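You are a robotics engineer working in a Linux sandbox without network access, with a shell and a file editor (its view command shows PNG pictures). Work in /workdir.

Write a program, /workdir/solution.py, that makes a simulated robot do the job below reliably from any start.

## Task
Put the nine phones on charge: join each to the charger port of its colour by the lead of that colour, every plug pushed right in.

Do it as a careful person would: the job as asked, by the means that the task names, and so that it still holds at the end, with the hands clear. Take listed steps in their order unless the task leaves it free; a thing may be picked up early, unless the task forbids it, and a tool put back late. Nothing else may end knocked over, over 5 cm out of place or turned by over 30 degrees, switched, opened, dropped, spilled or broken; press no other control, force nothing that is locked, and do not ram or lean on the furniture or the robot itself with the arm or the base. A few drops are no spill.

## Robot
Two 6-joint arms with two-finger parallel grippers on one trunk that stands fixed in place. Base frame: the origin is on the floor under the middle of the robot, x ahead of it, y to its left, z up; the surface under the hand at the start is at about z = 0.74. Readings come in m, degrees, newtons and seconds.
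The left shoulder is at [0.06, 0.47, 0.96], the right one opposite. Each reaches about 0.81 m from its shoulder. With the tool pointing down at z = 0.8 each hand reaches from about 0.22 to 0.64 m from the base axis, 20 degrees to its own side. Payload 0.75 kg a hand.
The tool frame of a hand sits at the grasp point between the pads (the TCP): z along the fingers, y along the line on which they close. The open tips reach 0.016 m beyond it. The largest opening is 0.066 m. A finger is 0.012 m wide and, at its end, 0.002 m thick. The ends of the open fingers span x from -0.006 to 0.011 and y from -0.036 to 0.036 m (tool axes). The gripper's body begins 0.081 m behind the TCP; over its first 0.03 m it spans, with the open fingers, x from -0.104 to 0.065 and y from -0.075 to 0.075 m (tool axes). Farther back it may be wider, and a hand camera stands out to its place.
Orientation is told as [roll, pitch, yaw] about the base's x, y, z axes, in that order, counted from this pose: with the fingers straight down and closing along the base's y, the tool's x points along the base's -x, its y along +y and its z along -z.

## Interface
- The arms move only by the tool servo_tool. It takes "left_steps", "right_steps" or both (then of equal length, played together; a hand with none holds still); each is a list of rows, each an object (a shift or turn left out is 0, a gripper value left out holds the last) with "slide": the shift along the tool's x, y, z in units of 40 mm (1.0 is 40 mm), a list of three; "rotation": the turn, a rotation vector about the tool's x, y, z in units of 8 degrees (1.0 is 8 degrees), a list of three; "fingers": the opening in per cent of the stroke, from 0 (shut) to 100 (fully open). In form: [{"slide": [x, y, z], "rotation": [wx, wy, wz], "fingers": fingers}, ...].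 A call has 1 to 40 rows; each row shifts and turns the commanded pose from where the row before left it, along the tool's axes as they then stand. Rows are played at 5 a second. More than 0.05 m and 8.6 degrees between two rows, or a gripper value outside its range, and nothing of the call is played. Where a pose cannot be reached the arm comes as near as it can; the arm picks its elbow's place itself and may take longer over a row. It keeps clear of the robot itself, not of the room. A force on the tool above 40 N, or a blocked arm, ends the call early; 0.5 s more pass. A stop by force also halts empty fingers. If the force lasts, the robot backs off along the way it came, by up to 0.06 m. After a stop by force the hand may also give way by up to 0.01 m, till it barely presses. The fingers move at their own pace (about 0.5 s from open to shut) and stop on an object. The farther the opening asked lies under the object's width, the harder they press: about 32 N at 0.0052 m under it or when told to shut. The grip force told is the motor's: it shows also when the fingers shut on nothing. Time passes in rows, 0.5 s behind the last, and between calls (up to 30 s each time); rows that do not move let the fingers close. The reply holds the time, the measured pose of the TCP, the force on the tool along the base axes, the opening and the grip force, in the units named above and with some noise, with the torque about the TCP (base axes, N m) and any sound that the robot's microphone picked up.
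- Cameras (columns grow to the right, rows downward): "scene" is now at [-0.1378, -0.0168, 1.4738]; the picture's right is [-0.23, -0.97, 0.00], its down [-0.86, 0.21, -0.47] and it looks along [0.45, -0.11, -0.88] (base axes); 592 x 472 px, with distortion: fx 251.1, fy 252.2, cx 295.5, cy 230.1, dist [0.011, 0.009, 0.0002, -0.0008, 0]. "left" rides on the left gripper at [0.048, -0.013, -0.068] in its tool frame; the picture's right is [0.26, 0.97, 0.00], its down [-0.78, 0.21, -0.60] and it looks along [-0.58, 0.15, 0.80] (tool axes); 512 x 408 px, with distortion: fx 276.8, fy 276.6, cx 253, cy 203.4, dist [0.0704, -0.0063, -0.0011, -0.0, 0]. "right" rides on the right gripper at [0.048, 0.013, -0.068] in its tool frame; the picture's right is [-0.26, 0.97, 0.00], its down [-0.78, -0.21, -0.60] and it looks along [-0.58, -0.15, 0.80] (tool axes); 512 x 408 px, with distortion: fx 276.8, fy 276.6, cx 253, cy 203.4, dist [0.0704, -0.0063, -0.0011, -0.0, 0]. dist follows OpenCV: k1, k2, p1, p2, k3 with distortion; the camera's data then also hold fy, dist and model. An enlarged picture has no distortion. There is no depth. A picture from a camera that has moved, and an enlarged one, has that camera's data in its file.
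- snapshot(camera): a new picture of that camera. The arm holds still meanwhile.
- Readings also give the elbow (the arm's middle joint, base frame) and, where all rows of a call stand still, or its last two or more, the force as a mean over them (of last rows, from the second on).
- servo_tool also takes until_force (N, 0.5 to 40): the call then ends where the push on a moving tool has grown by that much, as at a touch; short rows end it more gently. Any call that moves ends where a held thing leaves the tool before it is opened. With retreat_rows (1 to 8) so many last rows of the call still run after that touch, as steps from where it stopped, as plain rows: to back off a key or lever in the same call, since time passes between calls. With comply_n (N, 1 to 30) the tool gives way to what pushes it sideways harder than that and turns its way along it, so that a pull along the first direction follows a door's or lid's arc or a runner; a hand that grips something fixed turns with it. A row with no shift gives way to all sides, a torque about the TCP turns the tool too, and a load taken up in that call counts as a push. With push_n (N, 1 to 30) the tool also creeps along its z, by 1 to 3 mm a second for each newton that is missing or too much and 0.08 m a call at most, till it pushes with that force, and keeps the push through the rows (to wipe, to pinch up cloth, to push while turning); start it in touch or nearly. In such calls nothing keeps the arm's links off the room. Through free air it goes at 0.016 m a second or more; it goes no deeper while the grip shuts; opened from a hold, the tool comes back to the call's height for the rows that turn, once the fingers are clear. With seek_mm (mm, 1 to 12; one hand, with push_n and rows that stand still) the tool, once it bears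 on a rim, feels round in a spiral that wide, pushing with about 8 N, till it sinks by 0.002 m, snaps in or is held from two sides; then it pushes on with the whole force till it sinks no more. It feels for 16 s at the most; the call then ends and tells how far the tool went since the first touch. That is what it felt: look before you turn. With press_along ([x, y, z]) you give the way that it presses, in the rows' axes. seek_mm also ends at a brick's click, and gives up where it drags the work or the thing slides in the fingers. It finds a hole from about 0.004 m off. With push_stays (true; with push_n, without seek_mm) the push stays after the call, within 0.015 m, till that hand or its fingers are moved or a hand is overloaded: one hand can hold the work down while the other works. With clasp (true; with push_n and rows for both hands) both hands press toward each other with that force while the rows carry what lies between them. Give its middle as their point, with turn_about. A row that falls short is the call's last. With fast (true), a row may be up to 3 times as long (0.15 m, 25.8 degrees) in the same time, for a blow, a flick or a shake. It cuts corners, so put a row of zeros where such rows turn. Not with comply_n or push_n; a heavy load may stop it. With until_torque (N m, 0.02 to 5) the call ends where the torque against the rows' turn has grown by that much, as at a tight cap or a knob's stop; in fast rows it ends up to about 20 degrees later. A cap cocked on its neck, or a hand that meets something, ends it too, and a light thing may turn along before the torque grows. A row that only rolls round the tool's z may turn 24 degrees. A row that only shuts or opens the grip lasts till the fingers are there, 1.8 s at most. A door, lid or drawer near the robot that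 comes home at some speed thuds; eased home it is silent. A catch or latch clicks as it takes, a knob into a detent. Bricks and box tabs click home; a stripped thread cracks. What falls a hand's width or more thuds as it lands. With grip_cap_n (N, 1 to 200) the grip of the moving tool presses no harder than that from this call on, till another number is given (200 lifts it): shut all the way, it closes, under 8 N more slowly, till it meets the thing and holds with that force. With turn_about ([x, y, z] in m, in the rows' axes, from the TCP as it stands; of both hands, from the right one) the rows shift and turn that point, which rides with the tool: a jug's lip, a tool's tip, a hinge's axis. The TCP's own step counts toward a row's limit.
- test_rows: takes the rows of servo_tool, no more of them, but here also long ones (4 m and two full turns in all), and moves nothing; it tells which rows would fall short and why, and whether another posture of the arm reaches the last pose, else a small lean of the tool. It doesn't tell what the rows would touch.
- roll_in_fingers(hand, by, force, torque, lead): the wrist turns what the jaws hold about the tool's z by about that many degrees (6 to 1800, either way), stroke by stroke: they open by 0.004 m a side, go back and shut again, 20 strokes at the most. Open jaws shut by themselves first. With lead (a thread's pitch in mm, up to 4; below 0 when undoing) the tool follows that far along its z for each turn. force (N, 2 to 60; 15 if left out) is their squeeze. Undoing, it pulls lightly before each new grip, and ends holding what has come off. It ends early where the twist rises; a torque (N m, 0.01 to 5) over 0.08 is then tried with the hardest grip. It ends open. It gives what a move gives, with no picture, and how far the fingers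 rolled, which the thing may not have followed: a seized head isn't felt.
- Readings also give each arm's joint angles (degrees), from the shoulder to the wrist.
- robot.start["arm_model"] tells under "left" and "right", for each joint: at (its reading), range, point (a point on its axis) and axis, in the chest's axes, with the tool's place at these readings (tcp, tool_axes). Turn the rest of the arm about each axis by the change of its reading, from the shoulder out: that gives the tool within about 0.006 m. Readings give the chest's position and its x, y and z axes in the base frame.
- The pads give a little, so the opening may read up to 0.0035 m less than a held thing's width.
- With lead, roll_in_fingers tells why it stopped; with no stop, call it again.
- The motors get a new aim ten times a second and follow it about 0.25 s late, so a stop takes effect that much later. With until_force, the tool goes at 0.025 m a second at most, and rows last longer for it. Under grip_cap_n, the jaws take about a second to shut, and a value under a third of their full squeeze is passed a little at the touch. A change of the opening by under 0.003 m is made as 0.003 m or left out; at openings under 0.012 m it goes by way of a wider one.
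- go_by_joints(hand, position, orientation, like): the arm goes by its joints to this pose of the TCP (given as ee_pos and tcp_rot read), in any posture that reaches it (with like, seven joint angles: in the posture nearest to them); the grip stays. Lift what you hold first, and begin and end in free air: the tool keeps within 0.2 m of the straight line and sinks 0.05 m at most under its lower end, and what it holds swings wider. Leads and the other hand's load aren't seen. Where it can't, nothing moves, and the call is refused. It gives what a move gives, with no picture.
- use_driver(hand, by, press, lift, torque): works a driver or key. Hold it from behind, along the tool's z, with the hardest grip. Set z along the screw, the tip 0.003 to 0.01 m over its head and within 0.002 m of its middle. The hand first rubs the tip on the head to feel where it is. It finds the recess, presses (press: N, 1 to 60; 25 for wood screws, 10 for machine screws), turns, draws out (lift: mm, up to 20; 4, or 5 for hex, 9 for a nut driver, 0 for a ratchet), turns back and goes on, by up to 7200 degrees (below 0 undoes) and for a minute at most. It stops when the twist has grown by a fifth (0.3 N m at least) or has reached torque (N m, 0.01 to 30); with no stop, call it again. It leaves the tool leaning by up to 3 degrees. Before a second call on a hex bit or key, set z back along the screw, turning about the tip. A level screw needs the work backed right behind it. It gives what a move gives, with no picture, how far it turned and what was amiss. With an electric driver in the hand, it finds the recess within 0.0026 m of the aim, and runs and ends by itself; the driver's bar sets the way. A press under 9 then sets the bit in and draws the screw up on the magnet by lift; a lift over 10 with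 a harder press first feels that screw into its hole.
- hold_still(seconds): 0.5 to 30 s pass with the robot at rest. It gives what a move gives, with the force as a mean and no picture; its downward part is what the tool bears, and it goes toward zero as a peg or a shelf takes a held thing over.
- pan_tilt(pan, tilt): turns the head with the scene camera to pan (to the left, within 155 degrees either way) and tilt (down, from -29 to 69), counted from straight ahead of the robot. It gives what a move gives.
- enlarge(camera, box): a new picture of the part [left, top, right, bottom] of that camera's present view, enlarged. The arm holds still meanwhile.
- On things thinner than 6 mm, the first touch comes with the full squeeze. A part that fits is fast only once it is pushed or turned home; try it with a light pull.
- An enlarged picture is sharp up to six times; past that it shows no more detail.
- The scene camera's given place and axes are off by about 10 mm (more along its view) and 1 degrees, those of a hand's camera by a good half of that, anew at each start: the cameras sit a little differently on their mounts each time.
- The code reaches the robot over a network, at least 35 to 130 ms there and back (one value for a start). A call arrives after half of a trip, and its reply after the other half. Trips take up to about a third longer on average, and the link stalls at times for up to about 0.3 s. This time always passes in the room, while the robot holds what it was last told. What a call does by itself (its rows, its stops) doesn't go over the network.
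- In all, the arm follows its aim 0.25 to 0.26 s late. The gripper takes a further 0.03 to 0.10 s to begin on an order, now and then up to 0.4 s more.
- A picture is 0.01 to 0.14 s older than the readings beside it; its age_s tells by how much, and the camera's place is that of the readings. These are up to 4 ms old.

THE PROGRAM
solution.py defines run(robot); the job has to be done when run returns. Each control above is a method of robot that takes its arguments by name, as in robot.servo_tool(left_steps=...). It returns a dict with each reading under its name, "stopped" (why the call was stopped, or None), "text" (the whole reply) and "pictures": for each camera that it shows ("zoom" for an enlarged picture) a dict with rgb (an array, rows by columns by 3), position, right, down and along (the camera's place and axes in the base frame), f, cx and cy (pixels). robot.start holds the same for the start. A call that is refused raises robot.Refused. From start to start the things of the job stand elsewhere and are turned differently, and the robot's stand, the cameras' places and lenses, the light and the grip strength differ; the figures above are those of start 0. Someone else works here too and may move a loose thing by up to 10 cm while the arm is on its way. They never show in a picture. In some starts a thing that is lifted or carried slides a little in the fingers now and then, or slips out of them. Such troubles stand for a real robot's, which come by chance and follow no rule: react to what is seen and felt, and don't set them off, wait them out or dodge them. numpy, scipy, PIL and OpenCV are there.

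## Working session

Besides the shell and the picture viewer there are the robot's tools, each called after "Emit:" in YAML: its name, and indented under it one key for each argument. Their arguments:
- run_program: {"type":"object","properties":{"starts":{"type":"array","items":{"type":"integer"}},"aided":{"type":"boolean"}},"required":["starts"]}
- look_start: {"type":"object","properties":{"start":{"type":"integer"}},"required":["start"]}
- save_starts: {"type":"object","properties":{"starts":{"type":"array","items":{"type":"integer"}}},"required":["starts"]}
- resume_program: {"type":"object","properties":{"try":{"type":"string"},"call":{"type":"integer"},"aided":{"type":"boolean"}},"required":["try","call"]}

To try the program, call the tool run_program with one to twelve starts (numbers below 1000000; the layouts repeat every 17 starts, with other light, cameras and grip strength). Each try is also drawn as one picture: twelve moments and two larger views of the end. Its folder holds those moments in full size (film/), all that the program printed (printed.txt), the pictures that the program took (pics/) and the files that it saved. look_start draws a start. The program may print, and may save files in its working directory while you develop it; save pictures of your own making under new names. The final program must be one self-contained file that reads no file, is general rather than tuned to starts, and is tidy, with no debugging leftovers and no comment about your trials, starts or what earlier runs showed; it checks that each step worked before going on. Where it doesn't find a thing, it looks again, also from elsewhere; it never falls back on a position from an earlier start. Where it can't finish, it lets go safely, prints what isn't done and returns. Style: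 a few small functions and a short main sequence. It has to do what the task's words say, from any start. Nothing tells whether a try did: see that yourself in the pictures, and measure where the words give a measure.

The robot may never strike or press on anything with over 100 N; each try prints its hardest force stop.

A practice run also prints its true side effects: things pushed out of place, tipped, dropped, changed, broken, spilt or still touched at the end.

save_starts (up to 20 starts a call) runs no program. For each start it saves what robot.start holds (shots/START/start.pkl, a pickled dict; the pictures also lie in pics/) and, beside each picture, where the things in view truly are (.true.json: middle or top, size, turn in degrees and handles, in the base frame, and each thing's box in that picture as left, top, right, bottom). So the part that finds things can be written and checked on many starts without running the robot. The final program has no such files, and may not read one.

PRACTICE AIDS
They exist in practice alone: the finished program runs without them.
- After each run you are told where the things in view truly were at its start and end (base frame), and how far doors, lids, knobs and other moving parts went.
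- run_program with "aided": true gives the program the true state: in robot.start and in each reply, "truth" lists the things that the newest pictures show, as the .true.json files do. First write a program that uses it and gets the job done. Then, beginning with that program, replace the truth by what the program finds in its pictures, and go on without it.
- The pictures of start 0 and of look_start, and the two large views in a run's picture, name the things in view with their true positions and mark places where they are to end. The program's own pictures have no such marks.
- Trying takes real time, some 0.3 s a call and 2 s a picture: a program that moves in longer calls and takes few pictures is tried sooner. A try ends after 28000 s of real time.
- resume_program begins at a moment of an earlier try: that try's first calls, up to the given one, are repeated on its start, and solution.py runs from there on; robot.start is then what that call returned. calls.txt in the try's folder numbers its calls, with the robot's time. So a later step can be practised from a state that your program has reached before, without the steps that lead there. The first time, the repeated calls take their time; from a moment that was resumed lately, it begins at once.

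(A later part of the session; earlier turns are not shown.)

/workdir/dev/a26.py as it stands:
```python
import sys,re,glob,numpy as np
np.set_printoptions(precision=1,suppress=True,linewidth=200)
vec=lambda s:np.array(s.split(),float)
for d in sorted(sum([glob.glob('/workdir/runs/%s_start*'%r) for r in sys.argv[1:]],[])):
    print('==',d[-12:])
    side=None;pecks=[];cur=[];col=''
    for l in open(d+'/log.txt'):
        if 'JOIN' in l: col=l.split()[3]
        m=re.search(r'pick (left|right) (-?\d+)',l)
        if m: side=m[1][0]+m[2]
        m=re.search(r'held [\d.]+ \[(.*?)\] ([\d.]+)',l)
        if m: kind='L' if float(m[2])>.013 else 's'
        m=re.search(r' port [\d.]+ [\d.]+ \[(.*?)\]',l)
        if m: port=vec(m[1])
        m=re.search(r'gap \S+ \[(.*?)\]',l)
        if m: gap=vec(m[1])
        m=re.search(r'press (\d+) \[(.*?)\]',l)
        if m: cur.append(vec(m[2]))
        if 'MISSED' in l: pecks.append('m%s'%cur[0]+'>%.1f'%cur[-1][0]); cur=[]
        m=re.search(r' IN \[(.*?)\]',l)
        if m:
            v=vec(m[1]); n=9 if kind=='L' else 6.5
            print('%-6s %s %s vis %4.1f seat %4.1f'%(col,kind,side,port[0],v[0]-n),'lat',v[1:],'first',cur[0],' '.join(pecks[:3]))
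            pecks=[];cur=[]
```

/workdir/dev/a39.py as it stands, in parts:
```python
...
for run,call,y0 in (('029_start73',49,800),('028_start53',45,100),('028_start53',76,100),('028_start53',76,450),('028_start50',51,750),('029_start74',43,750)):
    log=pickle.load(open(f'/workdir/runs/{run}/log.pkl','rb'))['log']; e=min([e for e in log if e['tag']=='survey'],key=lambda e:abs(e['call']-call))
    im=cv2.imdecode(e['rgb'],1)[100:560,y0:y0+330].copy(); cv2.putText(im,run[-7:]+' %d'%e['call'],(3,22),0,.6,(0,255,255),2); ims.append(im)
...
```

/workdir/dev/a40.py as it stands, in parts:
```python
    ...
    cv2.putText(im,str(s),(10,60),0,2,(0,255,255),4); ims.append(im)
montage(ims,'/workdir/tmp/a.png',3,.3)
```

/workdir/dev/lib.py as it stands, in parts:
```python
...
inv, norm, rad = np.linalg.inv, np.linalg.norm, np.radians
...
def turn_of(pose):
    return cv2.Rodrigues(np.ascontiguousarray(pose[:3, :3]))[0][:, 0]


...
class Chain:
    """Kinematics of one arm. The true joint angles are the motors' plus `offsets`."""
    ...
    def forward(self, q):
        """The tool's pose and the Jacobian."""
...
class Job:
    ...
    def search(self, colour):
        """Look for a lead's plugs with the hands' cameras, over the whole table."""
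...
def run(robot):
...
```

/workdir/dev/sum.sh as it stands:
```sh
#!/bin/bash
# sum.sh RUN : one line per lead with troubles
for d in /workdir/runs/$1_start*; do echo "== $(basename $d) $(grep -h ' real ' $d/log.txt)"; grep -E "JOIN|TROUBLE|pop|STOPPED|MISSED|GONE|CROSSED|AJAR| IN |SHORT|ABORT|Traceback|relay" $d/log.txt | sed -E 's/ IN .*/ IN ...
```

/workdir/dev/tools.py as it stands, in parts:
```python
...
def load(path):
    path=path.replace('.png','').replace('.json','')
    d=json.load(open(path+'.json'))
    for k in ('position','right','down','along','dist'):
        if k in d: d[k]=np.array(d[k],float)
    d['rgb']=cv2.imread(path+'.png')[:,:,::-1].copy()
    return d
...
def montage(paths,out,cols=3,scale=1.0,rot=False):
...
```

Emit:
run_program:
  starts: [77,78,82,85]

```text
start 77: the program ran to its end; ended at 1092 s after 1006 calls; force stops 0; side effects: none; picture: runs/030_start77/film.png
truly, at the start (base frame, m): red charging lead middle [0.361, 0.288, 0.742]; red large plug middle [0.419, 0.346, 0.744], turned -61.0 degrees; red small plug middle [0.438, 0.308, 0.743], turned -61.0 degrees; blue charging lead middle [0.481, -0.276, 0.742]; blue large plug middle [0.552, -0.236, 0.744], turned -76.0 degrees; blue small plug middle [0.56, -0.278, 0.743], turned -76.0 degrees; yellow charging lead middle [0.28, 0.365, 0.742]; yellow large plug middle [0.349, 0.408, 0.744], turned -73.0 degrees; yellow small plug middle [0.359, 0.367, 0.743], turned -73.0 degrees; green charging lead middle [0.608, -0.364, 0.742]; green large plug middle [0.663, -0.304, 0.744], turned -57.0 degrees; green small plug middle [0.684, -0.34, 0.743], turned -57.0 degrees; pink charging lead middle [0.327, -0.294, 0.742]; pink large plug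 middle [0.397, -0.246, 0.744], turned -66.0 degrees; pink small plug middle [0.399, -0.281, 0.743], turned -60.0 degrees; orange charging lead middle [0.481, 0.317, 0.742]
truly, at the end (base frame, m): red charging lead middle [0.42, 0.182, 0.773]; red large plug middle [0.47, 0.202, 0.762], turned -90.0 degrees; red small plug middle [0.51, 0.202, 0.797], turned -90.0 degrees; blue charging lead middle [0.455, 0.146, 0.796]; blue large plug middle [0.47, 0.159, 0.762], turned -90.0 degrees; blue small plug middle [0.55, 0.159, 0.835], turned -90.0 degrees; yellow charging lead middle [0.423, 0.093, 0.77]; yellow large plug middle [0.47, 0.116, 0.762], turned -90.0 degrees; yellow small plug middle [0.51, 0.115, 0.797], turned -89.0 degrees; green charging lead middle [0.456, 0.061, 0.789]; green large plug middle [0.47, 0.073, 0.762], turned -90.0 degrees; green small plug middle [0.55, 0.073, 0.835], turned -90.0 degrees; pink charging lead middle [0.426, 0.008, 0.761]; pink large plug middle [0.469, 0.03, 0.762], turned -90.0 degrees; orange charging lead middle [0.448, -0.016, 0.795]; orange large plug middle [0.469, -0.013, 0.762], turned -90.0 degrees

start 78: the program ran to its end; ended at 739 s after 646 calls; force stops 2, the hardest at 40 N; side effects: none; picture: runs/030_start78/film.png
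truly, at the start (base frame, m): red charging lead middle [0.303, 0.277, 0.742]; red large plug middle [0.367, 0.327, 0.744], turned -67.0 degrees; red small plug middle [0.382, 0.287, 0.743], turned -67.0 degrees; blue charging lead middle [0.505, -0.236, 0.742]; blue large plug middle [0.585, -0.262, 0.744], turned -122.0 degrees; blue small plug middle [0.558, -0.294, 0.743], turned -122.0 degrees; yellow charging lead middle [0.352, 0.354, 0.742]; yellow large plug middle [0.418, 0.401, 0.744], turned -68.0 degrees; yellow small plug middle [0.432, 0.362, 0.743], turned -68.0 degrees; green charging lead middle [0.45, -0.403, 0.742]; green large plug middle [0.505, -0.342, 0.744], turned -57.0 degrees; green small plug middle [0.526, -0.378, 0.743], turned -57.0 degrees; pink charging lead middle [0.279, -0.271, 0.742]; pink large plug middle [0.354, -0.239, 0.744], turned -82.0 degrees; pink small plug middle [0.358, -0.279, 0.743], turned -83.0 degrees; orange charging lead middle [0.595, 0.312, 0.742]
truly, at the end (base frame, m): red charging lead middle [0.421, 0.181, 0.772]; red large plug middle [0.469, 0.202, 0.762], turned -90.0 degrees; red small plug middle [0.51, 0.202, 0.797], turned -90.0 degrees; blue charging lead middle [0.451, 0.135, 0.805]; yellow charging lead middle [0.455, 0.219, 0.744]; yellow large plug middle [0.472, 0.137, 0.744], turned -178.0 degrees; yellow small plug middle [0.486, 0.273, 0.747], turned -11.0 degrees; green charging lead middle [0.454, 0.058, 0.803]; pink charging lead middle [0.373, -0.004, 0.747]; pink small plug middle [0.408, -0.093, 0.743], turned -138.0 degrees; orange charging lead middle [0.597, -0.345, 0.743]; orange large plug middle [0.681, -0.329, 0.745], turned -98.0 degrees; orange small plug middle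 [0.662, -0.4, 0.743], turned -114.0 degrees; teal charging lead middle [0.4, -0.433, 0.742]; teal large plug middle [0.476, -0.453, 0.745], turned -104.0 degrees; teal small plug middle [0.441, -0.492, 0.743], turned -109.0 degrees
aborted

start 82: the program ran to its end; ended at 1114 s after 979 calls; force stops 0; side effects: none; picture: runs/030_start82/film.png
truly, at the start (base frame, m): red charging lead middle [0.292, 0.269, 0.742]; red large plug middle [0.372, 0.252, 0.744], turned -117.0 degrees; red small plug middle [0.351, 0.215, 0.743], turned -117.0 degrees; blue charging lead middle [0.556, -0.231, 0.742]; blue large plug middle [0.636, -0.254, 0.744], turned -125.0 degrees; blue small plug middle [0.61, -0.287, 0.743], turned -125.0 degrees; yellow charging lead middle [0.369, 0.456, 0.743]; yellow large plug middle [0.45, 0.454, 0.744], turned -106.0 degrees; yellow small plug middle [0.437, 0.414, 0.743], turned -107.0 degrees; green charging lead middle [0.42, -0.436, 0.742]; green large plug middle [0.489, -0.391, 0.744], turned -72.0 degrees; green small plug middle [0.5, -0.431, 0.743], turned -72.0 degrees; pink charging lead middle [0.319, -0.203, 0.742]; pink large plug middle [0.401, -0.206, 0.744], turned -107.0 degrees; pink small plug middle [0.387, -0.245, 0.743], turned -107.0 degrees; orange charging lead middle [0.505, 0.358, 0.742]
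truly, at the end (base frame, m): red charging lead middle [0.422, 0.182, 0.77]; red large plug middle [0.47, 0.202, 0.762], turned -90.0 degrees; red small plug middle [0.51, 0.202, 0.797], turned -90.0 degrees; blue charging lead middle [0.462, 0.142, 0.79]; blue large plug middle [0.47, 0.159, 0.762], turned -90.0 degrees; blue small plug middle [0.55, 0.159, 0.835], turned -90.0 degrees; yellow charging lead middle [0.421, 0.098, 0.769]; yellow large plug middle [0.47, 0.116, 0.762], turned -90.0 degrees; yellow small plug middle [0.51, 0.116, 0.797], turned -90.0 degrees; green charging lead middle [0.457, 0.06, 0.801]; green large plug middle [0.47, 0.073, 0.762], turned -90.0 degrees; green small plug middle [0.55, 0.073, 0.835], turned -90.0 degrees; pink charging lead middle [0.422, 0.009, 0.77]; pink large plug middle [0.47, 0.03, 0.762], turned -90.0 degrees; pink small plug middle [0.51, 0.03, 0.796], turned -90.0 degrees; orange charging lead middle [0.454, -0.029, 0.789]

start 85: the program ran to its end; ended at 1161 s after 1054 calls; force stops 0; side effects: none; picture: runs/030_start85/film.png
truly, at the start (base frame, m): red charging lead middle [0.26, 0.075, 0.742]; red large plug middle [0.326, 0.123, 0.744], turned -69.0 degrees; red small plug middle [0.34, 0.083, 0.743], turned -69.0 degrees; blue charging lead middle [0.572, -0.361, 0.742]; blue large plug middle [0.65, -0.335, 0.744], turned -86.0 degrees; blue small plug middle [0.651, -0.377, 0.743], turned -86.0 degrees; yellow charging lead middle [0.312, 0.298, 0.742]; yellow large plug middle [0.392, 0.316, 0.744], turned -93.0 degrees; yellow small plug middle [0.388, 0.274, 0.743], turned -92.0 degrees; green charging lead middle [0.425, -0.475, 0.742]; green large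 plug middle [0.497, -0.435, 0.744], turned -76.0 degrees; green small plug middle [0.505, -0.476, 0.743], turned -76.0 degrees; pink charging lead middle [0.272, -0.255, 0.742]; pink large plug middle [0.347, -0.224, 0.744], turned -82.0 degrees; pink small plug middle [0.351, -0.266, 0.743], turned -82.0 degrees; orange charging lead middle [0.615, 0.234, 0.742]
truly, at the end (base frame, m): red charging lead middle [0.421, 0.084, 0.77]; red large plug middle [0.47, 0.102, 0.762], turned -90.0 degrees; red small plug middle [0.51, 0.102, 0.797], turned -90.0 degrees; blue charging lead middle [0.46, 0.045, 0.805]; blue large plug middle [0.47, 0.059, 0.762], turned -90.0 degrees; blue small plug middle [0.55, 0.059, 0.835], turned -90.0 degrees; yellow charging lead middle [0.421, -0.003, 0.769]; yellow large plug middle [0.47, 0.016, 0.762], turned -90.0 degrees; yellow small plug middle [0.51, 0.016, 0.797], turned -90.0 degrees; green charging lead middle [0.454, -0.041, 0.792]; green large plug middle [0.47, -0.027, 0.762], turned -90.0 degrees; green small plug middle [0.55, -0.027, 0.835], turned -90.0 degrees; pink charging lead middle [0.42, -0.09, 0.773]; pink large plug middle [0.47, -0.07, 0.762], turned -90.0 degrees; pink small plug middle [0.51, -0.071, 0.797], turned -90.0 degrees; orange charging lead middle [0.453, -0.129, 0.789]
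```

```bash
cd /workdir; dev/sum.sh 030; cd dev; sed -i 's/IN \\\[(.\*?)\\\]/IN \\[(.*?)\\]/' a26.py; python a26.py 030 | cut -c1-150
```

```text
== 030_start77 1006 real 2040 cpu 96
(white) (orange) (orange) (teal) (teal) 145 TROUBLE no grip fits 149 red: (teal) 158 TROUBLE no grip fits 159 red: (teal) + + 262 blue: (blue) + + 366 yellow: + + 446 green: (green) + + 548 pink: (teal) (pink) m + + 679 orange: + + 759 teal: + + 841 white: + + 925 purple: + + 
== 030_start78 646 real 1397 cpu 84
(white) (orange) (orange) (teal) (teal) 165 red: + + 244 blue: (yellow) 256 ! yellow small is not where it was 257 blue: (yellow) 268 ! yellow large is not where it was 269 blue: (yellow) 280 ! yellow large is not where it was 281 blue: (blue) 290 TROUBLE no grip fits 291 blue: (blue) + + 389 yellow: (yellow) 401 ! yellow large is not where it was 402 yellow: (yellow) 413 ! yellow large is not where it was 414 yellow: (yellow) 425 ! yellow large is not where it was 426 yellow: (yellow) 437 ! yellow large is not where it was 438 yellow: (yellow) 449 ! yellow large is not where it was 450 green: (green) + + 549 pink: 589 STOPPED stopped in row 2 (right hand): the arm was blocked; the commanded pose is now m 603 STOPPED stopped in row 2 (right hand): the arm was blocked; the commanded pose is now m m m 625 STOPPED stopped in row 2 (right hand): the force on the tool passed its limit at 40 N 626 ! right arm was stopped 627 STOPPED stopped in row 2 (right hand): the force on the tool passed its limit at 40 N 631 pink: 646 TROUBLE something is in the way beside the pink large 646 ABORTED 
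== 030_start82 979 real 2046 cpu 91
(white) (orange) (orange) (teal) (teal) 161 red: 180 CROSSED + + 245 blue: (blue) + + 348 yellow: + + 428 green: (green) + + 530 pink: + + 611 orange: + + 690 teal: 706 TROUBLE something is in the way beside the teal large 707 teal: + + 786 white: + + 870 purple: 880 TROUBLE no grip fits 881 purple: (purple) + + 
== 030_start85 1054 real 2126 cpu 91
(white) (yellow) (yellow) (orange) (orange) (teal) (teal) 208 red: + m + 297 blue: (blue) + m + 408 yellow: + 471 ! yellow small sits badly in the fingers 478 yellow: m m + 535 green: + + 618 pink: m + + 707 orange: + + 785 teal: + + 866 white: (purple) + + 971 purple: 991 CROSSED + + 
== /030_start77
red    L l30 vis  0.2 seat  1.4 lat [-0.1 -0.5] first [ 2.3 -0.4 -0.3] 
red    s l30 vis  0.1 seat  0.0 lat [-0.6  2.1] first [ 0.7 -0.6 -0.1] 
blue   L l30 vis -0.4 seat  0.2 lat [-0.3  0.5] first [ 1.5 -1.3  0.5] 
blue   s l25 vis -0.0 seat  0.6 lat [-0.1  2.5] first [ 1.  -0.8  0. ] 
yellow L l30 vis -0.9 seat -0.1 lat [-0.   0.1] first [-0.2  1.4 -0.9] 
yellow s l30 vis  0.7 seat  0.8 lat [-0.1  4.2] first [ 0.1 -1.4  0.5] 
green  L l30 vis -0.8 seat -0.2 lat [-0.1  0.1] first [ 1.6 -0.4  0.3] 
green  s l30 vis -0.5 seat -0.3 lat [-0.1  2.7] first [ 0.1 -0.8  0.5] 
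pink   L r30 vis  1.4 seat -0.2 lat [0.1 0.1] first [ 1.8 -0.2 -0.3] m[ 2.6 -3.4 -2.4]>2.6
pink   s l30 vis  0.0 seat -0.2 lat [-0.4  3.8] first [ 0.3 -1.8  0.8] 
orange L r30 vis -0.1 seat  0.5 lat [ 0.3 -0.4] first [ 1.5  0.1 -0.2] 
orange s r35 vis -0.5 seat  0.1 lat [0.3 0.3] first [0.2 0.4 0.5] 
teal   L r30 vis -1.3 seat -0.8 lat [ 0.5 -0.2] first [ 0.7  0.2 -0.1] 
teal   s r30 vis -0.3 seat  0.3 lat [ 0.7 -0.2] first [ 0.7  0.8 -0.4] 
white  L r30 vis -2.0 seat -0.7 lat [0.6 2.3] first [-0.   0.8 -0.2] 
white  s r30 vis -0.6 seat -1.1 lat [0.8 1.3] first [-0.5  1.5  0.6] 
purple L r10 vis -0.2 seat  0.6 lat [-0.3 -0.5] first [ 1.4 -0.6 -0.2] 
purple s r30 vis -0.8 seat -1.0 lat [0.4 2.3] first [-0.2  1.1  0.3] 
== /030_start78
red    L l30 vis -0.6 seat  0.0 lat [-0.1  0.1] first [ 1.5  0.3 -0.2] 
red    s l25 vis -0.4 seat  0.2 lat [-0.4  1.9] first [ 1.5 -0.6  0.4] 
blue   L l30 vis -0.5 seat  0.1 lat [0.2 0.3] first [ 2.  -0.5  0.7] 
blue   s l25 vis -0.5 seat  0.4 lat [0.7 1.6] first [0.5 0.5 0.6] 
green  L l30 vis -0.9 seat -0.2 lat [-0.   0.6] first [ 2.1 -0.6  0.5] 
green  s l30 vis -0.7 seat -0.3 lat [0.  2.9] first [ 0.1 -0.8  0.7] 
== /030_start82
red    L l10 vis  0.1 seat  0.9 lat [-0.5 -0.4] first [ 2.7 -0.5 -0.4] 
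red    s l20 vis -0.3 seat -0.3 lat [-0.6  1.5] first [ 1.  -1.4  0.6] 
blue   L l30 vis -0.9 seat  0.2 lat [-0.7  0. ] first [ 1.6 -0.5 -0.1] 
blue   s l25 vis -0.8 seat -0.8 lat [-0.2  2.1] first [-0.2 -1.  -0. ] 
yellow L l30 vis  0.2 seat  1.0 lat [-0.4 -0.5] first [ 2.5 -0.3 -0.8] 
yellow s l30 vis -0.7 seat  0.2 lat [-0.8  0.4] first [ 0.8 -0.7 -0.1] 
green  L l30 vis -0.2 seat  0.7 lat [-0.  -0.4] first [ 1.7  0.5 -0. ] 
green  s l30 vis -0.3 seat  0.2 lat [-0.5  0.1] first [ 0.2 -0.4  1.3] 
pink   L r30 vis  1.1 seat  2.7 lat [-0.6 -0.5] first [ 3.2 -1.2 -0.4] 
pink   s l30 vis -0.7 seat -0.1 lat [-0.5  0.7] first [ 0.4 -0.7  0.1] 
orange L r30 vis -0.8 seat  0.4 lat [-0.1  0.3] first [ 2.2  0.1 -0.1] 
orange s r35 vis -0.7 seat -0.6 lat [-0.3  0.4] first [-1.   1.   0.7] 
teal   L r25 vis -0.7 seat  0.5 lat [0. 0.] first [1.7 0.1 0.1] 
teal   s r30 vis -1.0 seat -0.2 lat [-0.3  2. ] first [-0.3  0.2  0.3] 
white  L r30 vis -1.7 seat -0.8 lat [-0.   0.6] first [-0.   0.8  0.4] 
white  s r30 vis -0.9 seat -0.8 lat [-0.3  0.4] first [-0.7  1.7  0.1] 
purple L r30 vis -1.2 seat -0.3 lat [0.1 0.4] first [ 1.2 -0.2  0.3] 
purple s r30 vis -1.0 seat  0.2 lat [-0.3  1.5] first [0.4 1.9 0.1] 
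== /030_start85
red    L l30 vis -0.3 seat -0.5 lat [0.7 1.3] first [ 0.1 -1.   0.7] 
red    s l30 vis -0.5 seat -0.7 lat [0.5 2.2] first [-0.5 -1.7  0.9] m[ 1.  -1.   0.7]>1.3
blue   L l30 vis  0.1 seat  0.3 lat [0.1 0.7] first [ 1.5 -0.2  0.9] 
blue   s l30 vis -0.4 seat  0.2 lat [-0.1  1.4] first [ 0.2 -1.1  0.9] m[-0.2 -1.9  0.9]>-0.1
yellow L r30 vis  2.2 seat  3.8 lat [-0.9 -0.6] first [ 4.  -1.3  1.5] 
yellow s l30 vis -0.1 seat -0.5 lat [0.4 2.8] first [-0.3 -0.9  2.2] m[ 0.2 -1.7  1.1]>1.2 m[ 0.4 -1.2  1.1]>0.8
green  L r20 vis  0.8 seat  1.8 lat [-0.6 -0.1] first [ 3.4 -0.2  0. ] 
green  s r30 vis -0.9 seat -0.2 lat [0.1 1.3] first [-0.1  0.6  0.6] 
pink   L r30 vis -1.1 seat -0.2 lat [-0.2  0.5] first [ 1.9 -0.2  0.4] m[-0.6  2.4  1.7]>-0.5
pink   s r30 vis -1.4 seat -0.5 lat [-0.4  1.8] first [0.1 1.  0.5] 
orange L r30 vis -0.8 seat -0.2 lat [-0.6  0.2] first [1.5 0.7 0.1] 
orange s r30 vis -0.1 seat  0.3 lat [-1.   1.7] first [ 0.4 -0.1  0.2] 
teal   L r10 vis -0.8 seat -0.6 lat [-0.1  0.5] first [0.9 0.4 0.3] 
teal   s r30 vis -0.5 seat -0.3 lat [-0.5  1.5] first [ 0.3 -0.4 -0. ] 
white  L r30 vis -1.4 seat -1.4 lat [-0.1  0.9] first [-0.1  0.9  0.7] 
white  s r30 vis -0.2 seat -0.8 lat [0.1 1.9] first [0.3 1.4 0.7] 
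purple L r30 vis -0.5 seat  0.1 lat [-0.5  0.1] first [ 1.1 -0.7  0.3] 
purple s r30 vis -0.1 seat  0.2 lat [0.1 1.9] first [1.2 1.1 0.4] 
```

View /workdir/runs/030_start78/film.png

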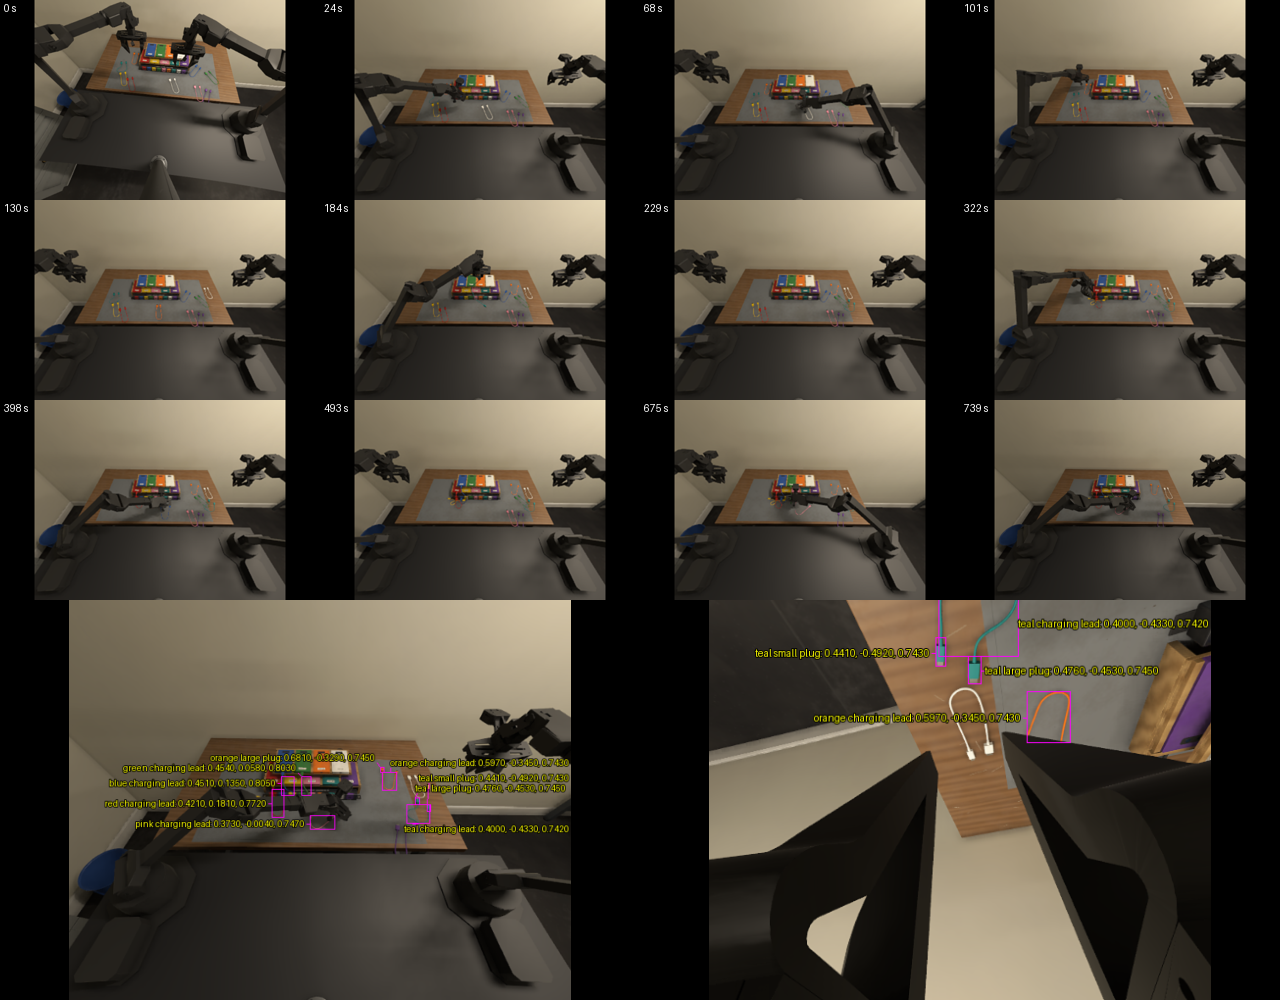

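```bash
cd /workdir/dev && cat > a41.py <<'E'
"""a41.py run:call ... [y0=] [w=] crops of surveys"""
import sys, pickle, glob, cv2, numpy as np
from tools import montage
ims=[]; o=dict(y0=150,w=620,x0=120,h=440,cols=3,scale=1); cache={}
for a in sys.argv[1:]:
    if '=' in a: k,v=a.split('='); o[k]=float(v) if k=='scale' else int(v); continue
    if '_' in a: run=a; continue
    if run not in cache: cache[run]=[e for e in pickle.load(open(f'/workdir/runs/{run}/log.pkl','rb'))['log'] if e['tag']=='survey']
    e=min(cache[run],key=lambda e:abs(e['call']-int(a)))
    im=cv2.imdecode(e['rgb'],1)[o['x0']:o['x0']+o['h'],o['y0']:o['y0']+o['w']].copy(); im=np.clip(im*1.15,0,255).astype('u1'); cv2.putText(im,run[-7:]+' %d'%e['call'],(3,22),0,.6,(0,255,255),2); ims.append(im)
montage(ims,'/workdir/tmp/a.png',o['cols'],o['scale'])
E
python a41.py 030_start78 171 186 205 247 395 555 634; sed -n '/JOIN red/,/JOIN green/p' ../runs/030_start78/log.txt | grep -vE "gap|press" | cut -c1-170 | head -70
```

```text
165 === JOIN red 199.1 228.7
171 locate red {'large': (array([-104.  ,  295.45]), 24), 'small': (array([-89.93, 256.04]), 24)}
174    fit 0.99 [ 1.02 -0.32 -1.2  -0.09  0.2  -1.65]
174    spot 0.9 [ 1.04  6.18 -1.2 ]
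174   pick left 30 [-102.99  301.64  -18.19] [-0.13  0.18 22.66]
176    fit 1.0 [-0.36  0.3  -0.03  0.09  0.47  0.13]
178    at grip [-0.6   0.24 -0.05  0.03  0.08 -0.24] [-6.5, 3.0, 9.7]
186    held 0.96 [-0.16 -0.17  0.92 -0.94 -0.56  0.59] 0.0155
188    port 1.0 0.93 [-0.53 -0.16 -0.85  0.02  0.02  0.  ] nose [-22.52  -5.66  -0.3 ]
190    port 1.0 0.93 [-0.55 -0.06  0.62  0.01  0.03 -0.  ] nose [-14.56  -1.72  -3.8 ]
203   TEXT 272.2 heard: snap
204    IN [ 9.04 -0.1   0.12] [0.3 0. ] 0.0
207    fit 0.98 [-0.43  0.18  0.02 -2.   -0.41 -0.27]
211 locate red {'small': (array([-64.36,  39.62]), -48)}
214    fit 1.0 [ 1.33  0.75 -1.71 -0.1  -0.79  0.04]
214    spot 0.92 [ 1.49  1.55 -1.71]
214   pick left 25 [-62.88  41.18 -19.43] [ -0.42  -0.7  -47.64]
216    fit 1.0 [-0.44 -0.18  0.53 -0.01  0.45  0.06]
220    at grip [-0.77  2.91 -0.08 -0.02 -0.19 -0.12] [3.6, -2.3, -0.5]
225    held 1.0 [-0.28 -0.09  1.03 -0.07  0.69 -0.07] 0.0109
227    port 1.0 0.88 [-0.2   0.18 -0.09  0.01 -0.03  0.01] nose [-23.73  -4.83  -3.05]
229    port 1.0 1.0 [-0.38 -0.17  0.47  0.07 -0.04  0.01] nose [-13.42  -1.85  -2.14]
240   TEXT 308.2 heard: snap
241    IN [ 6.68 -0.36  1.95] [0.3 0. ] 0.2
244    fit 0.93 [-1.11 -0.4  -0.57 -0.49  1.18  0.19]
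244 === JOIN blue 311.8 228.7
251 locate yellow {'large': (array([-10.  ,  95.05]), -90), 'small': (array([  6.04, 250.87]), 84)}
251 relay yellow [-0.14  0.15] 6.1 small [-0.09  0.27] 0.0
254    fit 0.49 [-2.43  0.24 -3.66  0.09 -0.39  3.31]
254    spot 0.8 [ -4.18 -13.06  -3.66]
256    fit 0.51 [-3.21 -0.19 -5.86 -0.15  0.22  3.13]
256    spot 0.78 [ -4.35 -12.2   -5.86]
256 TROUBLE the yellow small plug is not where it was
257 === JOIN blue 326.9 228.7
263 locate yellow {'large': (array([  9.38, 250.41]), 72), 'small': (array([-12.  ,  96.08]), -90)}
263 relay yellow [-0.14  0.15] 6.8 large [-0.09  0.32] 0.0
266    fit 0.18 [ 1.81 -0.56 -6.17  0.44 -1.35 -2.47]
266    spot 0.65 [ 1.03  7.57 -6.17]
268    fit 0.2 [ 2.64 -0.35 -5.81  0.4  -1.3  -2.47]
268    spot 0.65 [ 1.09  7.43 -5.81]
268 TROUBLE the yellow large plug is not where it was
269 === JOIN blue 337.7 228.7
275 locate yellow {'large': (array([  8.38, 249.41]), 72), 'small': (array([-12.  ,  96.08]), -90)}
275 relay yellow [-0.14  0.15] 9.9 large [-0.09  0.32] 0.0
278    fit 0.2 [  3.22   0.31 -11.06   0.29  -0.24  -1.96]
278    spot 0.66 [  1.64  10.17 -11.06]
280    fit 0.19 [ 2.73 -0.16 -5.8   0.29 -1.37 -2.48]
280    spot 0.66 [ 1.94  8.56 -5.8 ]
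280 TROUBLE the yellow large plug is not where it was
281 === JOIN blue 348.6 228.7
287 locate blue {'large': (array([ 112.48, -291.47]), -30), 'small': (array([  85.6 , -323.96]), -30)}
287 relay blue None 1.1 large [-0.06 -0.01] 0.0
290    fit 0.99 [ 0.72  1.56 -1.39 -0.38 -0.79  2.92]
290    spot 0.88 [-0.14 -6.15 -1.39]
290 TROUBLE no grip fits
291 === JOIN blue 348.6 357.9
297 locate blue {'large': (array([ 112.48, -291.47]), -30), 'small': (array([  85.6 , -323.96]), -30)}
297 relay blue None 4.0 large [-0.06 -0.04] 0.0
300    fit 0.99 [ 1.82  0.23 -2.27 -0.21 -1.07 -2.96]
300    spot 0.87 [ 0.68 -4.74 -2.27]
300   pick right 10 [ 113.15 -296.21  -19.26] [ -0.48  -1.   -33.13]
302    fit 1.0 [-0.03  0.39  0.57 -0.11  0.39  0.06]
304    at grip [-0.23 -0.27  0.14  0.2   0.03  0.09] [-11.3, -4.9, 3.7]
317 locate blue {'large': (array([-62.05, -49.  ]), 0), 'small': (array([ -60.56, -129.07]), -18)}
320    fit 1.0 [ 2.23  1.15 -1.59 -0.15  2.41  0.49]
320    spot 0.9 [ 0.23  3.21 -1.59]
320   pick left 30 [-61.83 -45.79 -18.58] [-0.15  2.41  0.8 ]
322    fit 1.0 [-0.33 -0.03  0.4   0.01  0.44  0.04]
324    at grip [-0.36  0.95  0.42 -0.18  0.2  -0.06] [0.1, -1.5, 1.9]
332    held 0.99 [ 0.11  0.    0.82  0.19 -1.25 -0.  ] 0.0149
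```

View /workdir/tmp/a.png

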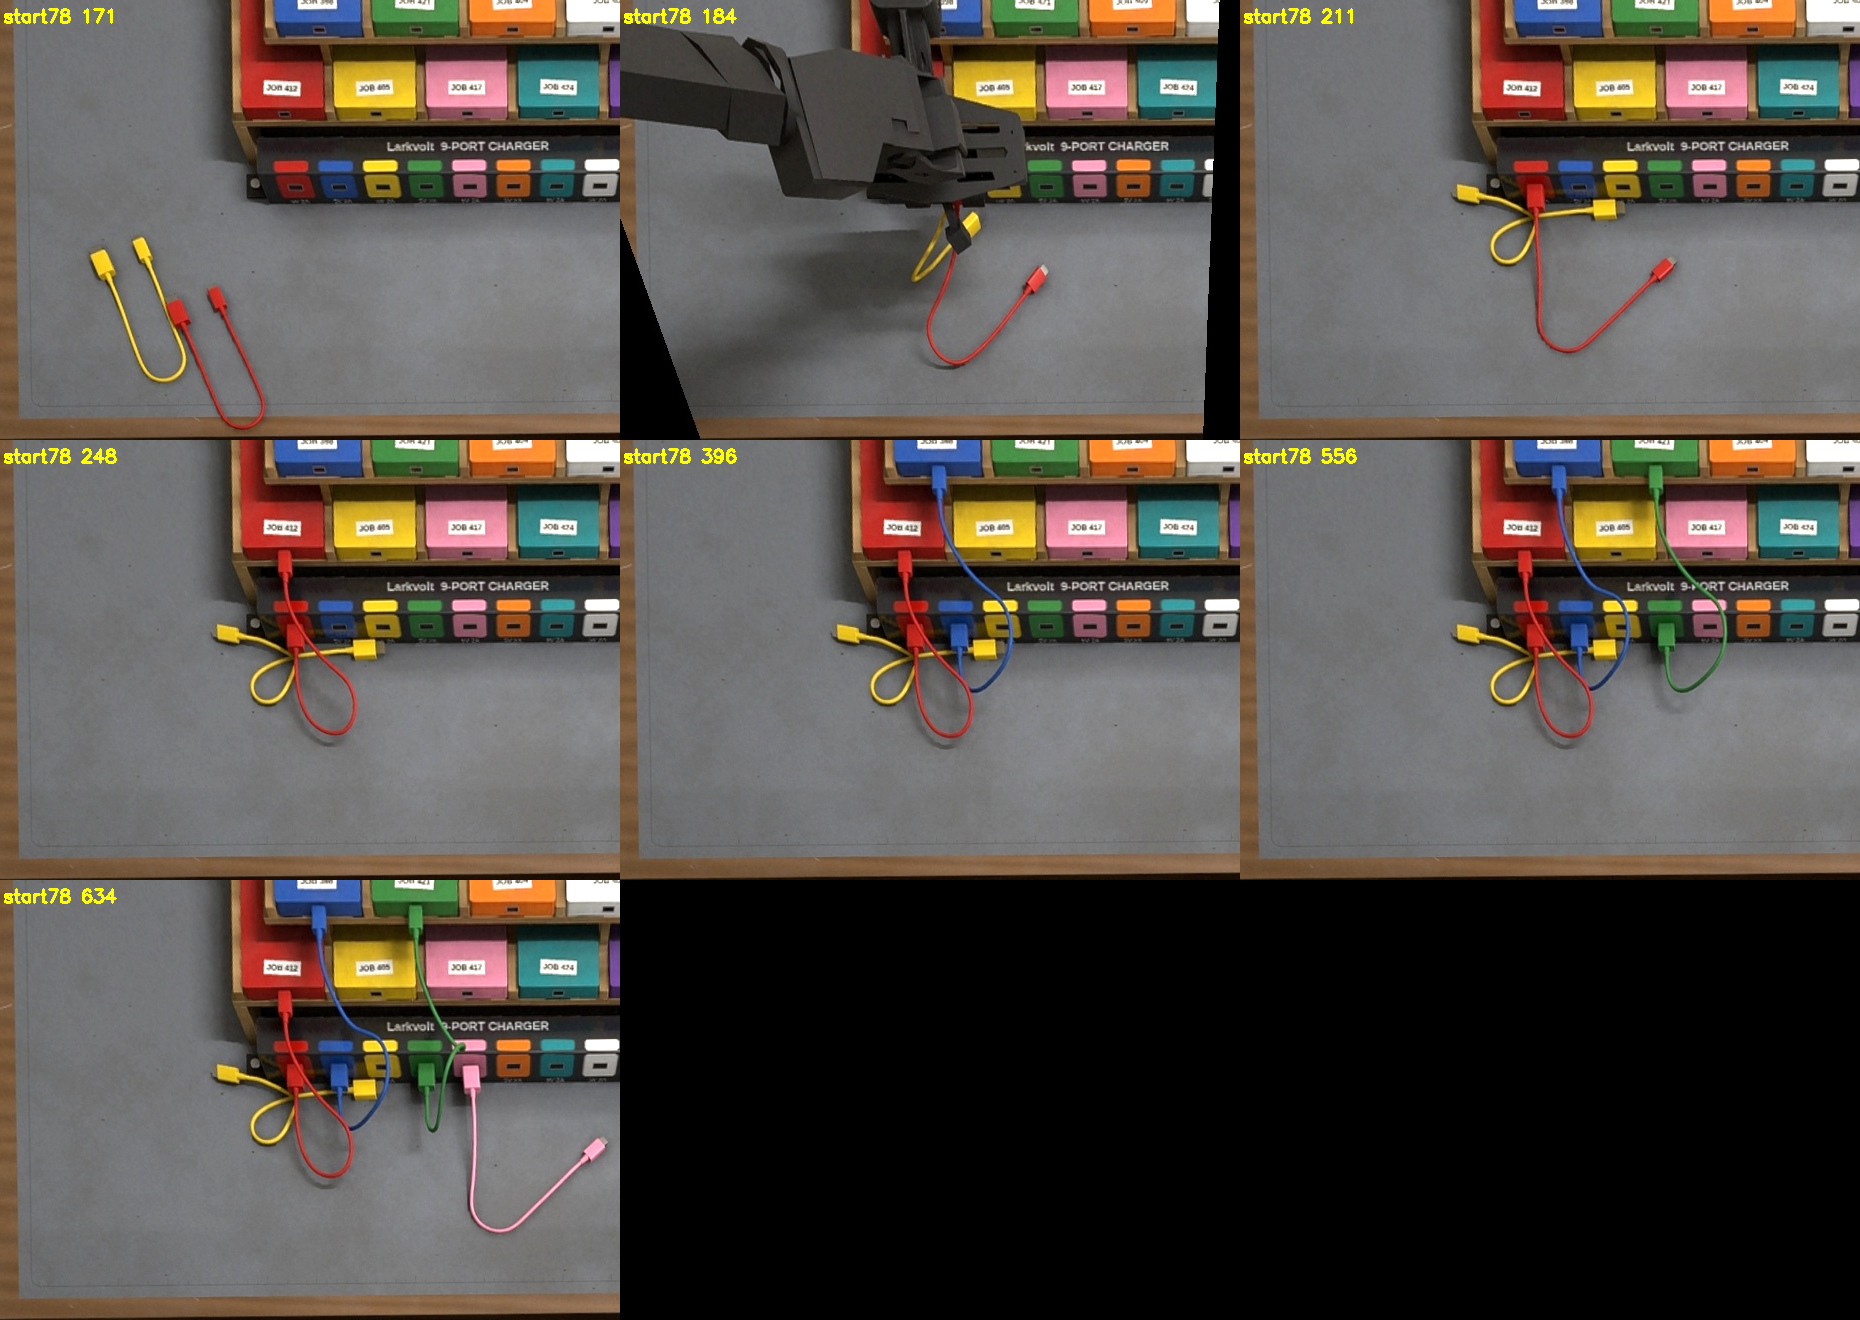

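```bash
cd /workdir && sed -n '/JOIN pink/,$p' runs/030_start78/log.txt | cut -c1-330 | head -95
```

```text
549 === JOIN pink 635.7 555.5
556 locate pink {'large': (array([-112.29, -266.72]), 12), 'small': (array([-108.29, -304.94]), 12)}
559    fit 0.99 [-0.3   0.59  0.16 -0.55 -0.17  1.39]
559    spot 0.87 [-5.18  0.39  0.16]
559   pick right 35 [-117.47 -266.32  -16.83] [-0.54 -0.2   7.22]
561    fit 0.99 [-0.89 -0.24  0.33 -0.06  0.65 -0.09]
563    at grip [-0.88 -1.01  0.42  0.15 -0.2   0.15] [2.5, 1.7, 4.5]
571    held 0.96 [ 1.4  -0.02  1.11 -0.02  0.02 -0.36] 0.0149
573    port 1.0 0.93 [ 0.95  1.29 -1.45 -0.38 -0.02  0.02] nose [-23.89   5.31  -2.  ]
575    port 1.0 0.93 [ 1.21  0.22 -0.1  -0.34 -0.03  0.02] nose [-14.49   2.89  -0.41]
579      gap 4 [-1.78 -1.39  0.9 ]
580      gap 2 [-1.33 -0.18  0.42]
581      gap 0 [-1.52 -0.45 -1.79]
582      gap 0 [-0.48  0.14 -1.21]
583      gap 0 [0.01 0.01 0.04]
584    press 5 [ 2.96  0.36 -0.1 ] [-7.3, -5.4, 0.3] 0
585    press 9 [ 3.61  1.37 -0.28] [-15.4, -14.6, 1.1] 0
586    press 13 [ 4.32  1.75 -0.02] [-14.7, -6.4, 1.1] 0
587    press 17 [ 5.5   2.65 -0.05] [-21.3, -13.1, 0.1] 0
588    press 21 [ 6.82  3.12 -0.16] [-20.1, -5.0, -1.5] 0
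589   TEXT 680.9 stopped in row 2 (right hand): the arm was blocked; the commanded pose is now the measured one
589 STOPPED stopped in row 2 (right hand): the arm was blocked; the commanded pose is now the measured one
591 MISSED [ 6.57 -0.07 -0.57] [-0.3  0. ] 3.0
593      gap 4 [-5.71 -0.35 -0.39]
594      gap 2 [-3.51 -0.65 -0.09]
595      gap 0 [-1.45 -1.07 -0.34]
596      gap 0 [-1.36 -1.02 -0.22]
597      gap 0 [-0.67 -0.42 -0.53]
598    press 5 [0.44 1.81 0.19] [-5.9, -0.3, 0.9] 0
599    press 9 [1.18 2.1  0.52] [-12.7, -9.0, 1.8] 0
600    press 13 [2.4  2.19 0.38] [-14.6, -6.5, 0.0] 0
601    press 17 [2.64 2.8  0.59] [-20.2, -10.6, -0.8] 0
602    press 21 [3.94 3.11 0.39] [-14.2, 6.8, -0.5] 0
603   TEXT 694.1 stopped in row 2 (right hand): the arm was blocked; the commanded pose is now the measured one
603 STOPPED stopped in row 2 (right hand): the arm was blocked; the commanded pose is now the measured one
605 MISSED [5.95 0.24 0.47] [-0.3  0. ] 0.4
607      gap 4 [ 5.04 -0.79  1.22]
608      gap 2 [ 5.27 -0.55  1.31]
609      gap 0 [ 5.28 -0.18  1.14]
610      gap 0 [ 4.85 -0.42  0.82]
611      gap 0 [ 4.96 -0.46  0.86]
612    press 5 [5.35 0.94 1.08] [-13.1, -13.8, 3.1] 0
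613    press 9 [5.51 1.6  1.13] [-16.7, -14.0, 1.9] 0
614    press 13 [5.65 2.45 1.03] [-19.3, -13.2, 1.3] 0
615 MISSED [5.29 0.26 0.84] [-0.3  0. ] 5.4
617      gap 4 [ 2.07 -0.48  2.57]
618      gap 2 [2.35 0.08 2.4 ]
619      gap 0 [2.39 0.19 2.35]
620      gap 0 [2.39 0.19 2.35]
621      gap 0 [2.39 0.19 2.35]
622    press 5 [2.44 1.43 2.39] [-14.0, -13.6, 4.5] 0
623 MISSED [2.11 0.28 2.11] [-0.3 -1. ] 2.4
625   TEXT 714.4 stopped in row 2 (right hand): the force on the tool passed its limit at 40 N (the readings are from after the stop); the commanded pose is now the measured one
625 STOPPED stopped in row 2 (right hand): the force on the tool passed its limit at 40 N (the readings are from after the stop); the commanded pose is now the measured one
626 TROUBLE the right arm was stopped
627   TEXT 716.5 stopped in row 2 (right hand): the force on the tool passed its limit at 40 N (the readings are from after the stop); the commanded pose is now the measured one
627 STOPPED stopped in row 2 (right hand): the force on the tool passed its limit at 40 N (the readings are from after the stop); the commanded pose is now the measured one
631 === JOIN pink 639.8 724.7
637 locate pink {'large': (array([ -62.86, -131.33]), -42), 'small': (array([-6.29,  0.06]), 12)}
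640    fit 0.65 [ 13.51   1.25 -13.36   0.38   3.32   0.25]
640    spot 0.75 [  6.2   -8.97 -13.36]
640   pick left 40 [ -56.62 -140.26  -30.35] [  1.74   2.97 -47.42]
642    fit 0.51 [ 2.93  1.04  2.33  0.05 -0.25  0.35]
646    at grip [-9.25 -3.56 -5.8   0.32 -1.33  0.05] [-4.2, 4.4, 13.2]
646 TROUBLE something is in the way beside the pink large plug
646 ABORTED
646 real 1397 cpu 84
```

```bash
cd /workdir/dev && cat > a42.py <<'E'
import sys,pickle,glob,re,numpy as np
from collections import Counter
for d in sorted(sum([glob.glob('/workdir/runs/%s_start*'%r) for r in sys.argv[1:]],[])):
    log=pickle.load(open(d+'/log.pkl','rb'))['log']; R={e['call']:e for e in log if e['tag']=='reply'}
    W=Counter(); side=None
    for l in open(d+'/log.txt'):
        m=re.search(r'pick (left|right)',l)
        if m: side=m[1]
        if 'at grip' in l:
            c=int(l.split()[0]); c=next((k for k in range(c+1,c+5) if k in R and R[k]['name']=='hold_still'),None)
            if c: W[side[0]+'%.1f'%(R[c]['r'][side+'_width']*1e3)]+=1
    print(d[-11:],sorted(W.items()))
E
python a42.py 028 029 030
```

```text
028_start50 [('l10.9', 1), ('l14.9', 5), ('r10.9', 9), ('r14.9', 12)]
028_start53 [('l10.9', 4), ('l14.9', 5), ('r10.9', 5), ('r14.9', 9)]
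028_start54 [('l10.8', 3), ('l10.9', 2), ('l14.8', 8), ('r10.8', 5), ('r10.9', 1), ('r14.8', 7)]
028_start63 [('l10.8', 1), ('l11.2', 5), ('l14.8', 2), ('l15.1', 6), ('r10.8', 5), ('r14.8', 3), ('r15.1', 5), ('r15.8', 1)]
029_start68 [('l10.9', 2), ('l15.0', 2), ('r10.9', 2), ('r15.0', 4)]
029_start73 [('l10.8', 3), ('l15.0', 5), ('r10.8', 3), ('r15.0', 8)]
029_start74 [('l10.9', 9), ('l11.2', 2), ('l14.8', 1), ('l15.1', 6), ('r10.9', 3), ('r15.1', 8)]
029_start75 [('l10.9', 4), ('l14.7', 1), ('l15.0', 5), ('r10.9', 6), ('r15.0', 13)]
030_start77 [('l11.0', 5), ('l14.9', 6), ('r11.0', 4), ('r14.9', 12)]
030_start78 [('l10.9', 3), ('l14.9', 4), ('l16.2', 1), ('r14.9', 6)]
030_start82 [('l10.8', 3), ('l11.0', 2), ('l14.7', 6), ('r10.8', 5), ('r14.7', 8), ('r15.0', 2)]
030_start85 [('l10.7', 3), ('l10.9', 1), ('l14.7', 3), ('l14.9', 2), ('r10.7', 6), ('r14.7', 7), ('r14.9', 6)]
```

```bash
cd /workdir/dev && cat > a43.py <<'E'
import sys,pickle,glob,re,numpy as np
import lib; from lib import *
rows=[]
for d in sorted(sum([glob.glob('/workdir/runs/%s_start*'%r) for r in sys.argv[1:]],[])):
    D=pickle.load(open(d+'/log.pkl','rb')); P={e['call']:e for e in D['log'] if e['tag']=='play'}; C={s:Chain(D['start'],s) for s in ('left','right')}
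    for l in open(d+'/log.txt'):
        m=re.search(r'^(\d+) +press (\d+)',l); b=re.search(r'^(\d+) STOPPED.*blocked',l)
        if (m and int(m[2])>=17) or b:
            e=P[int((m or b)[1])]; c=C[e['side']]; A,B=c.forward(e['path'][-1])[0],c.forward(e['q0'])[0]
            rows.append((bool(b),int(m[2]) if m else 0,e['side'],norm((A-B)[:3,3])*1e3,np.degrees(norm(turn_of(inv(B)@A))),np.degrees(e['path'][-1]-e['q0']).round(1),(A-B)[:3,3].round(3),d[-7:],e['call']))
rows.sort(key=lambda r:-r[3])
for r in rows[:14]+[r for r in rows if r[0]]: print(*[round(x,1) if isinstance(x,float) else x for x in r])
for f in (17,21,25): print(f,np.percentile([r[3] for r in rows if r[1]==f],[0,10,50,90,100]).round(0))
E
python a43.py 028 029 030; cat ../runs/030_start*/log.txt | grep -E "press [0-9]+ .* 1$" | awk '{print $3}' | sort -n | uniq -c
```

```text
True 0 right 97.8 8.0 [-7.7 -1.3 -2.  -3.   0.  -0.1] [ 0.076 -0.053  0.032] start78 603
True 0 right 97.6 8.0 [-7.7 -1.4 -1.9 -2.9  0.1 -0.1] [ 0.075 -0.053  0.032] start78 589
False 25 left 96.4 7.9 [-7.6 -0.9 -3.1 -3.   0.2 -0.6] [0.081 0.04  0.033] start50 445
False 25 right 94.0 7.7 [-7.4 -1.2 -2.5 -2.8 -0.8 -0.3] [ 0.076 -0.045  0.033] start85 448
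False 25 right 91.5 7.4 [-7.3 -1.2 -2.5 -2.9 -0.6 -0.4] [ 0.073 -0.044  0.032] start63 1127
False 25 left 85.3 7.7 [-6.5 -1.1 -2.6 -2.9 -1.4  0.1] [0.059 0.051 0.034] start74 1193
False 21 left 85.1 6.7 [-6.8 -1.7 -0.9 -2.9 -0.9  0.1] [0.072 0.036 0.029] start53 624
False 21 right 83.8 6.8 [-6.4 -0.5 -3.1 -2.7 -0.2 -0.5] [ 0.069 -0.038  0.03 ] start82 569
False 21 right 83.6 6.7 [-6.6 -0.5 -3.1 -2.1 -0.2 -0.6] [ 0.069 -0.039  0.028] start75 557
False 21 right 83.6 6.8 [-6.6 -1.4 -1.3 -2.5 -0.5  0.1] [ 0.065 -0.044  0.028] start78 602
False 21 right 83.4 6.8 [-6.5 -1.4 -1.5 -2.4 -0.2  0. ] [ 0.065 -0.044  0.029] start78 588
False 21 right 83.3 6.8 [-6.4 -0.9 -2.1 -2.8 -0.5 -0.2] [ 0.067 -0.041  0.027] start77 638
False 21 right 83.2 7.0 [-6.3 -0.8 -2.6 -2.6 -0.6 -0.4] [ 0.068 -0.04   0.028] start73 518
False 21 right 83.1 7.2 [-6.1 -1.2 -2.  -2.6 -1.4 -0.2] [ 0.059 -0.049  0.031] start73 862
True 0 right 97.8 8.0 [-7.7 -1.3 -2.  -3.   0.  -0.1] [ 0.076 -0.053  0.032] start78 603
True 0 right 97.6 8.0 [-7.7 -1.4 -1.9 -2.9  0.1 -0.1] [ 0.075 -0.053  0.032] start78 589
17 [32. 41. 53. 67. 71.]
21 [37. 50. 63. 80. 85.]
25 [58. 63. 77. 94. 96.]
      7 17
     52 21
      1 25
```

```bash
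cd /workdir && cat build.sh; ls dev/e*.py; sed -n 586,592p runs/030_start78/calls.txt | cut -c1-300; head -3 runs/030_start78/calls.txt | cut -c1-200
```

```text
#!/bin/bash
# ./build.sh final | dev | path/to/experiment.py
cd /workdir
parts=$(ls src/[a-z]_*.py)
if [ "$1" = final ]; then cat $parts | grep -v '#DBG' > solution.py
elif [ "$1" = dev ]; then (cat $parts src/dbg.py; echo 'run = _wrap(run)') > solution.py
else (cat $parts src/dbg.py $1; echo 'run = _wrap(run)') > solution.py; fi
(cat $parts; echo 'def say(*a): pass'; echo 'U = np.array([1e3, 1e3, 1e3, 57.3, 57.3, 57.3])'; echo 'def note(*a, **k): pass') > dev/lib.py
python -m py_compile solution.py
dev/e1.py
dev/e10.py
dev/e11.py
dev/e12.py
dev/e13.py
dev/e14.py
dev/e15.py
dev/e16.py
dev/e2.py
dev/e3.py
dev/e4.py
dev/e5.py
dev/e6.py
dev/e7.py
dev/e8.py
dev/e9.py
dev/ed.py
586 677.4 s servo_tool
587 678.5 s servo_tool
588 679.5 s servo_tool
589 680.9 s servo_tool
590 681.7 s go_by_joints
591 682.5 s go_by_joints
592 683.6 s servo_tool
1 2.0 s servo_tool
2 2.9 s go_by_joints
3 5.7 s servo_tool
```

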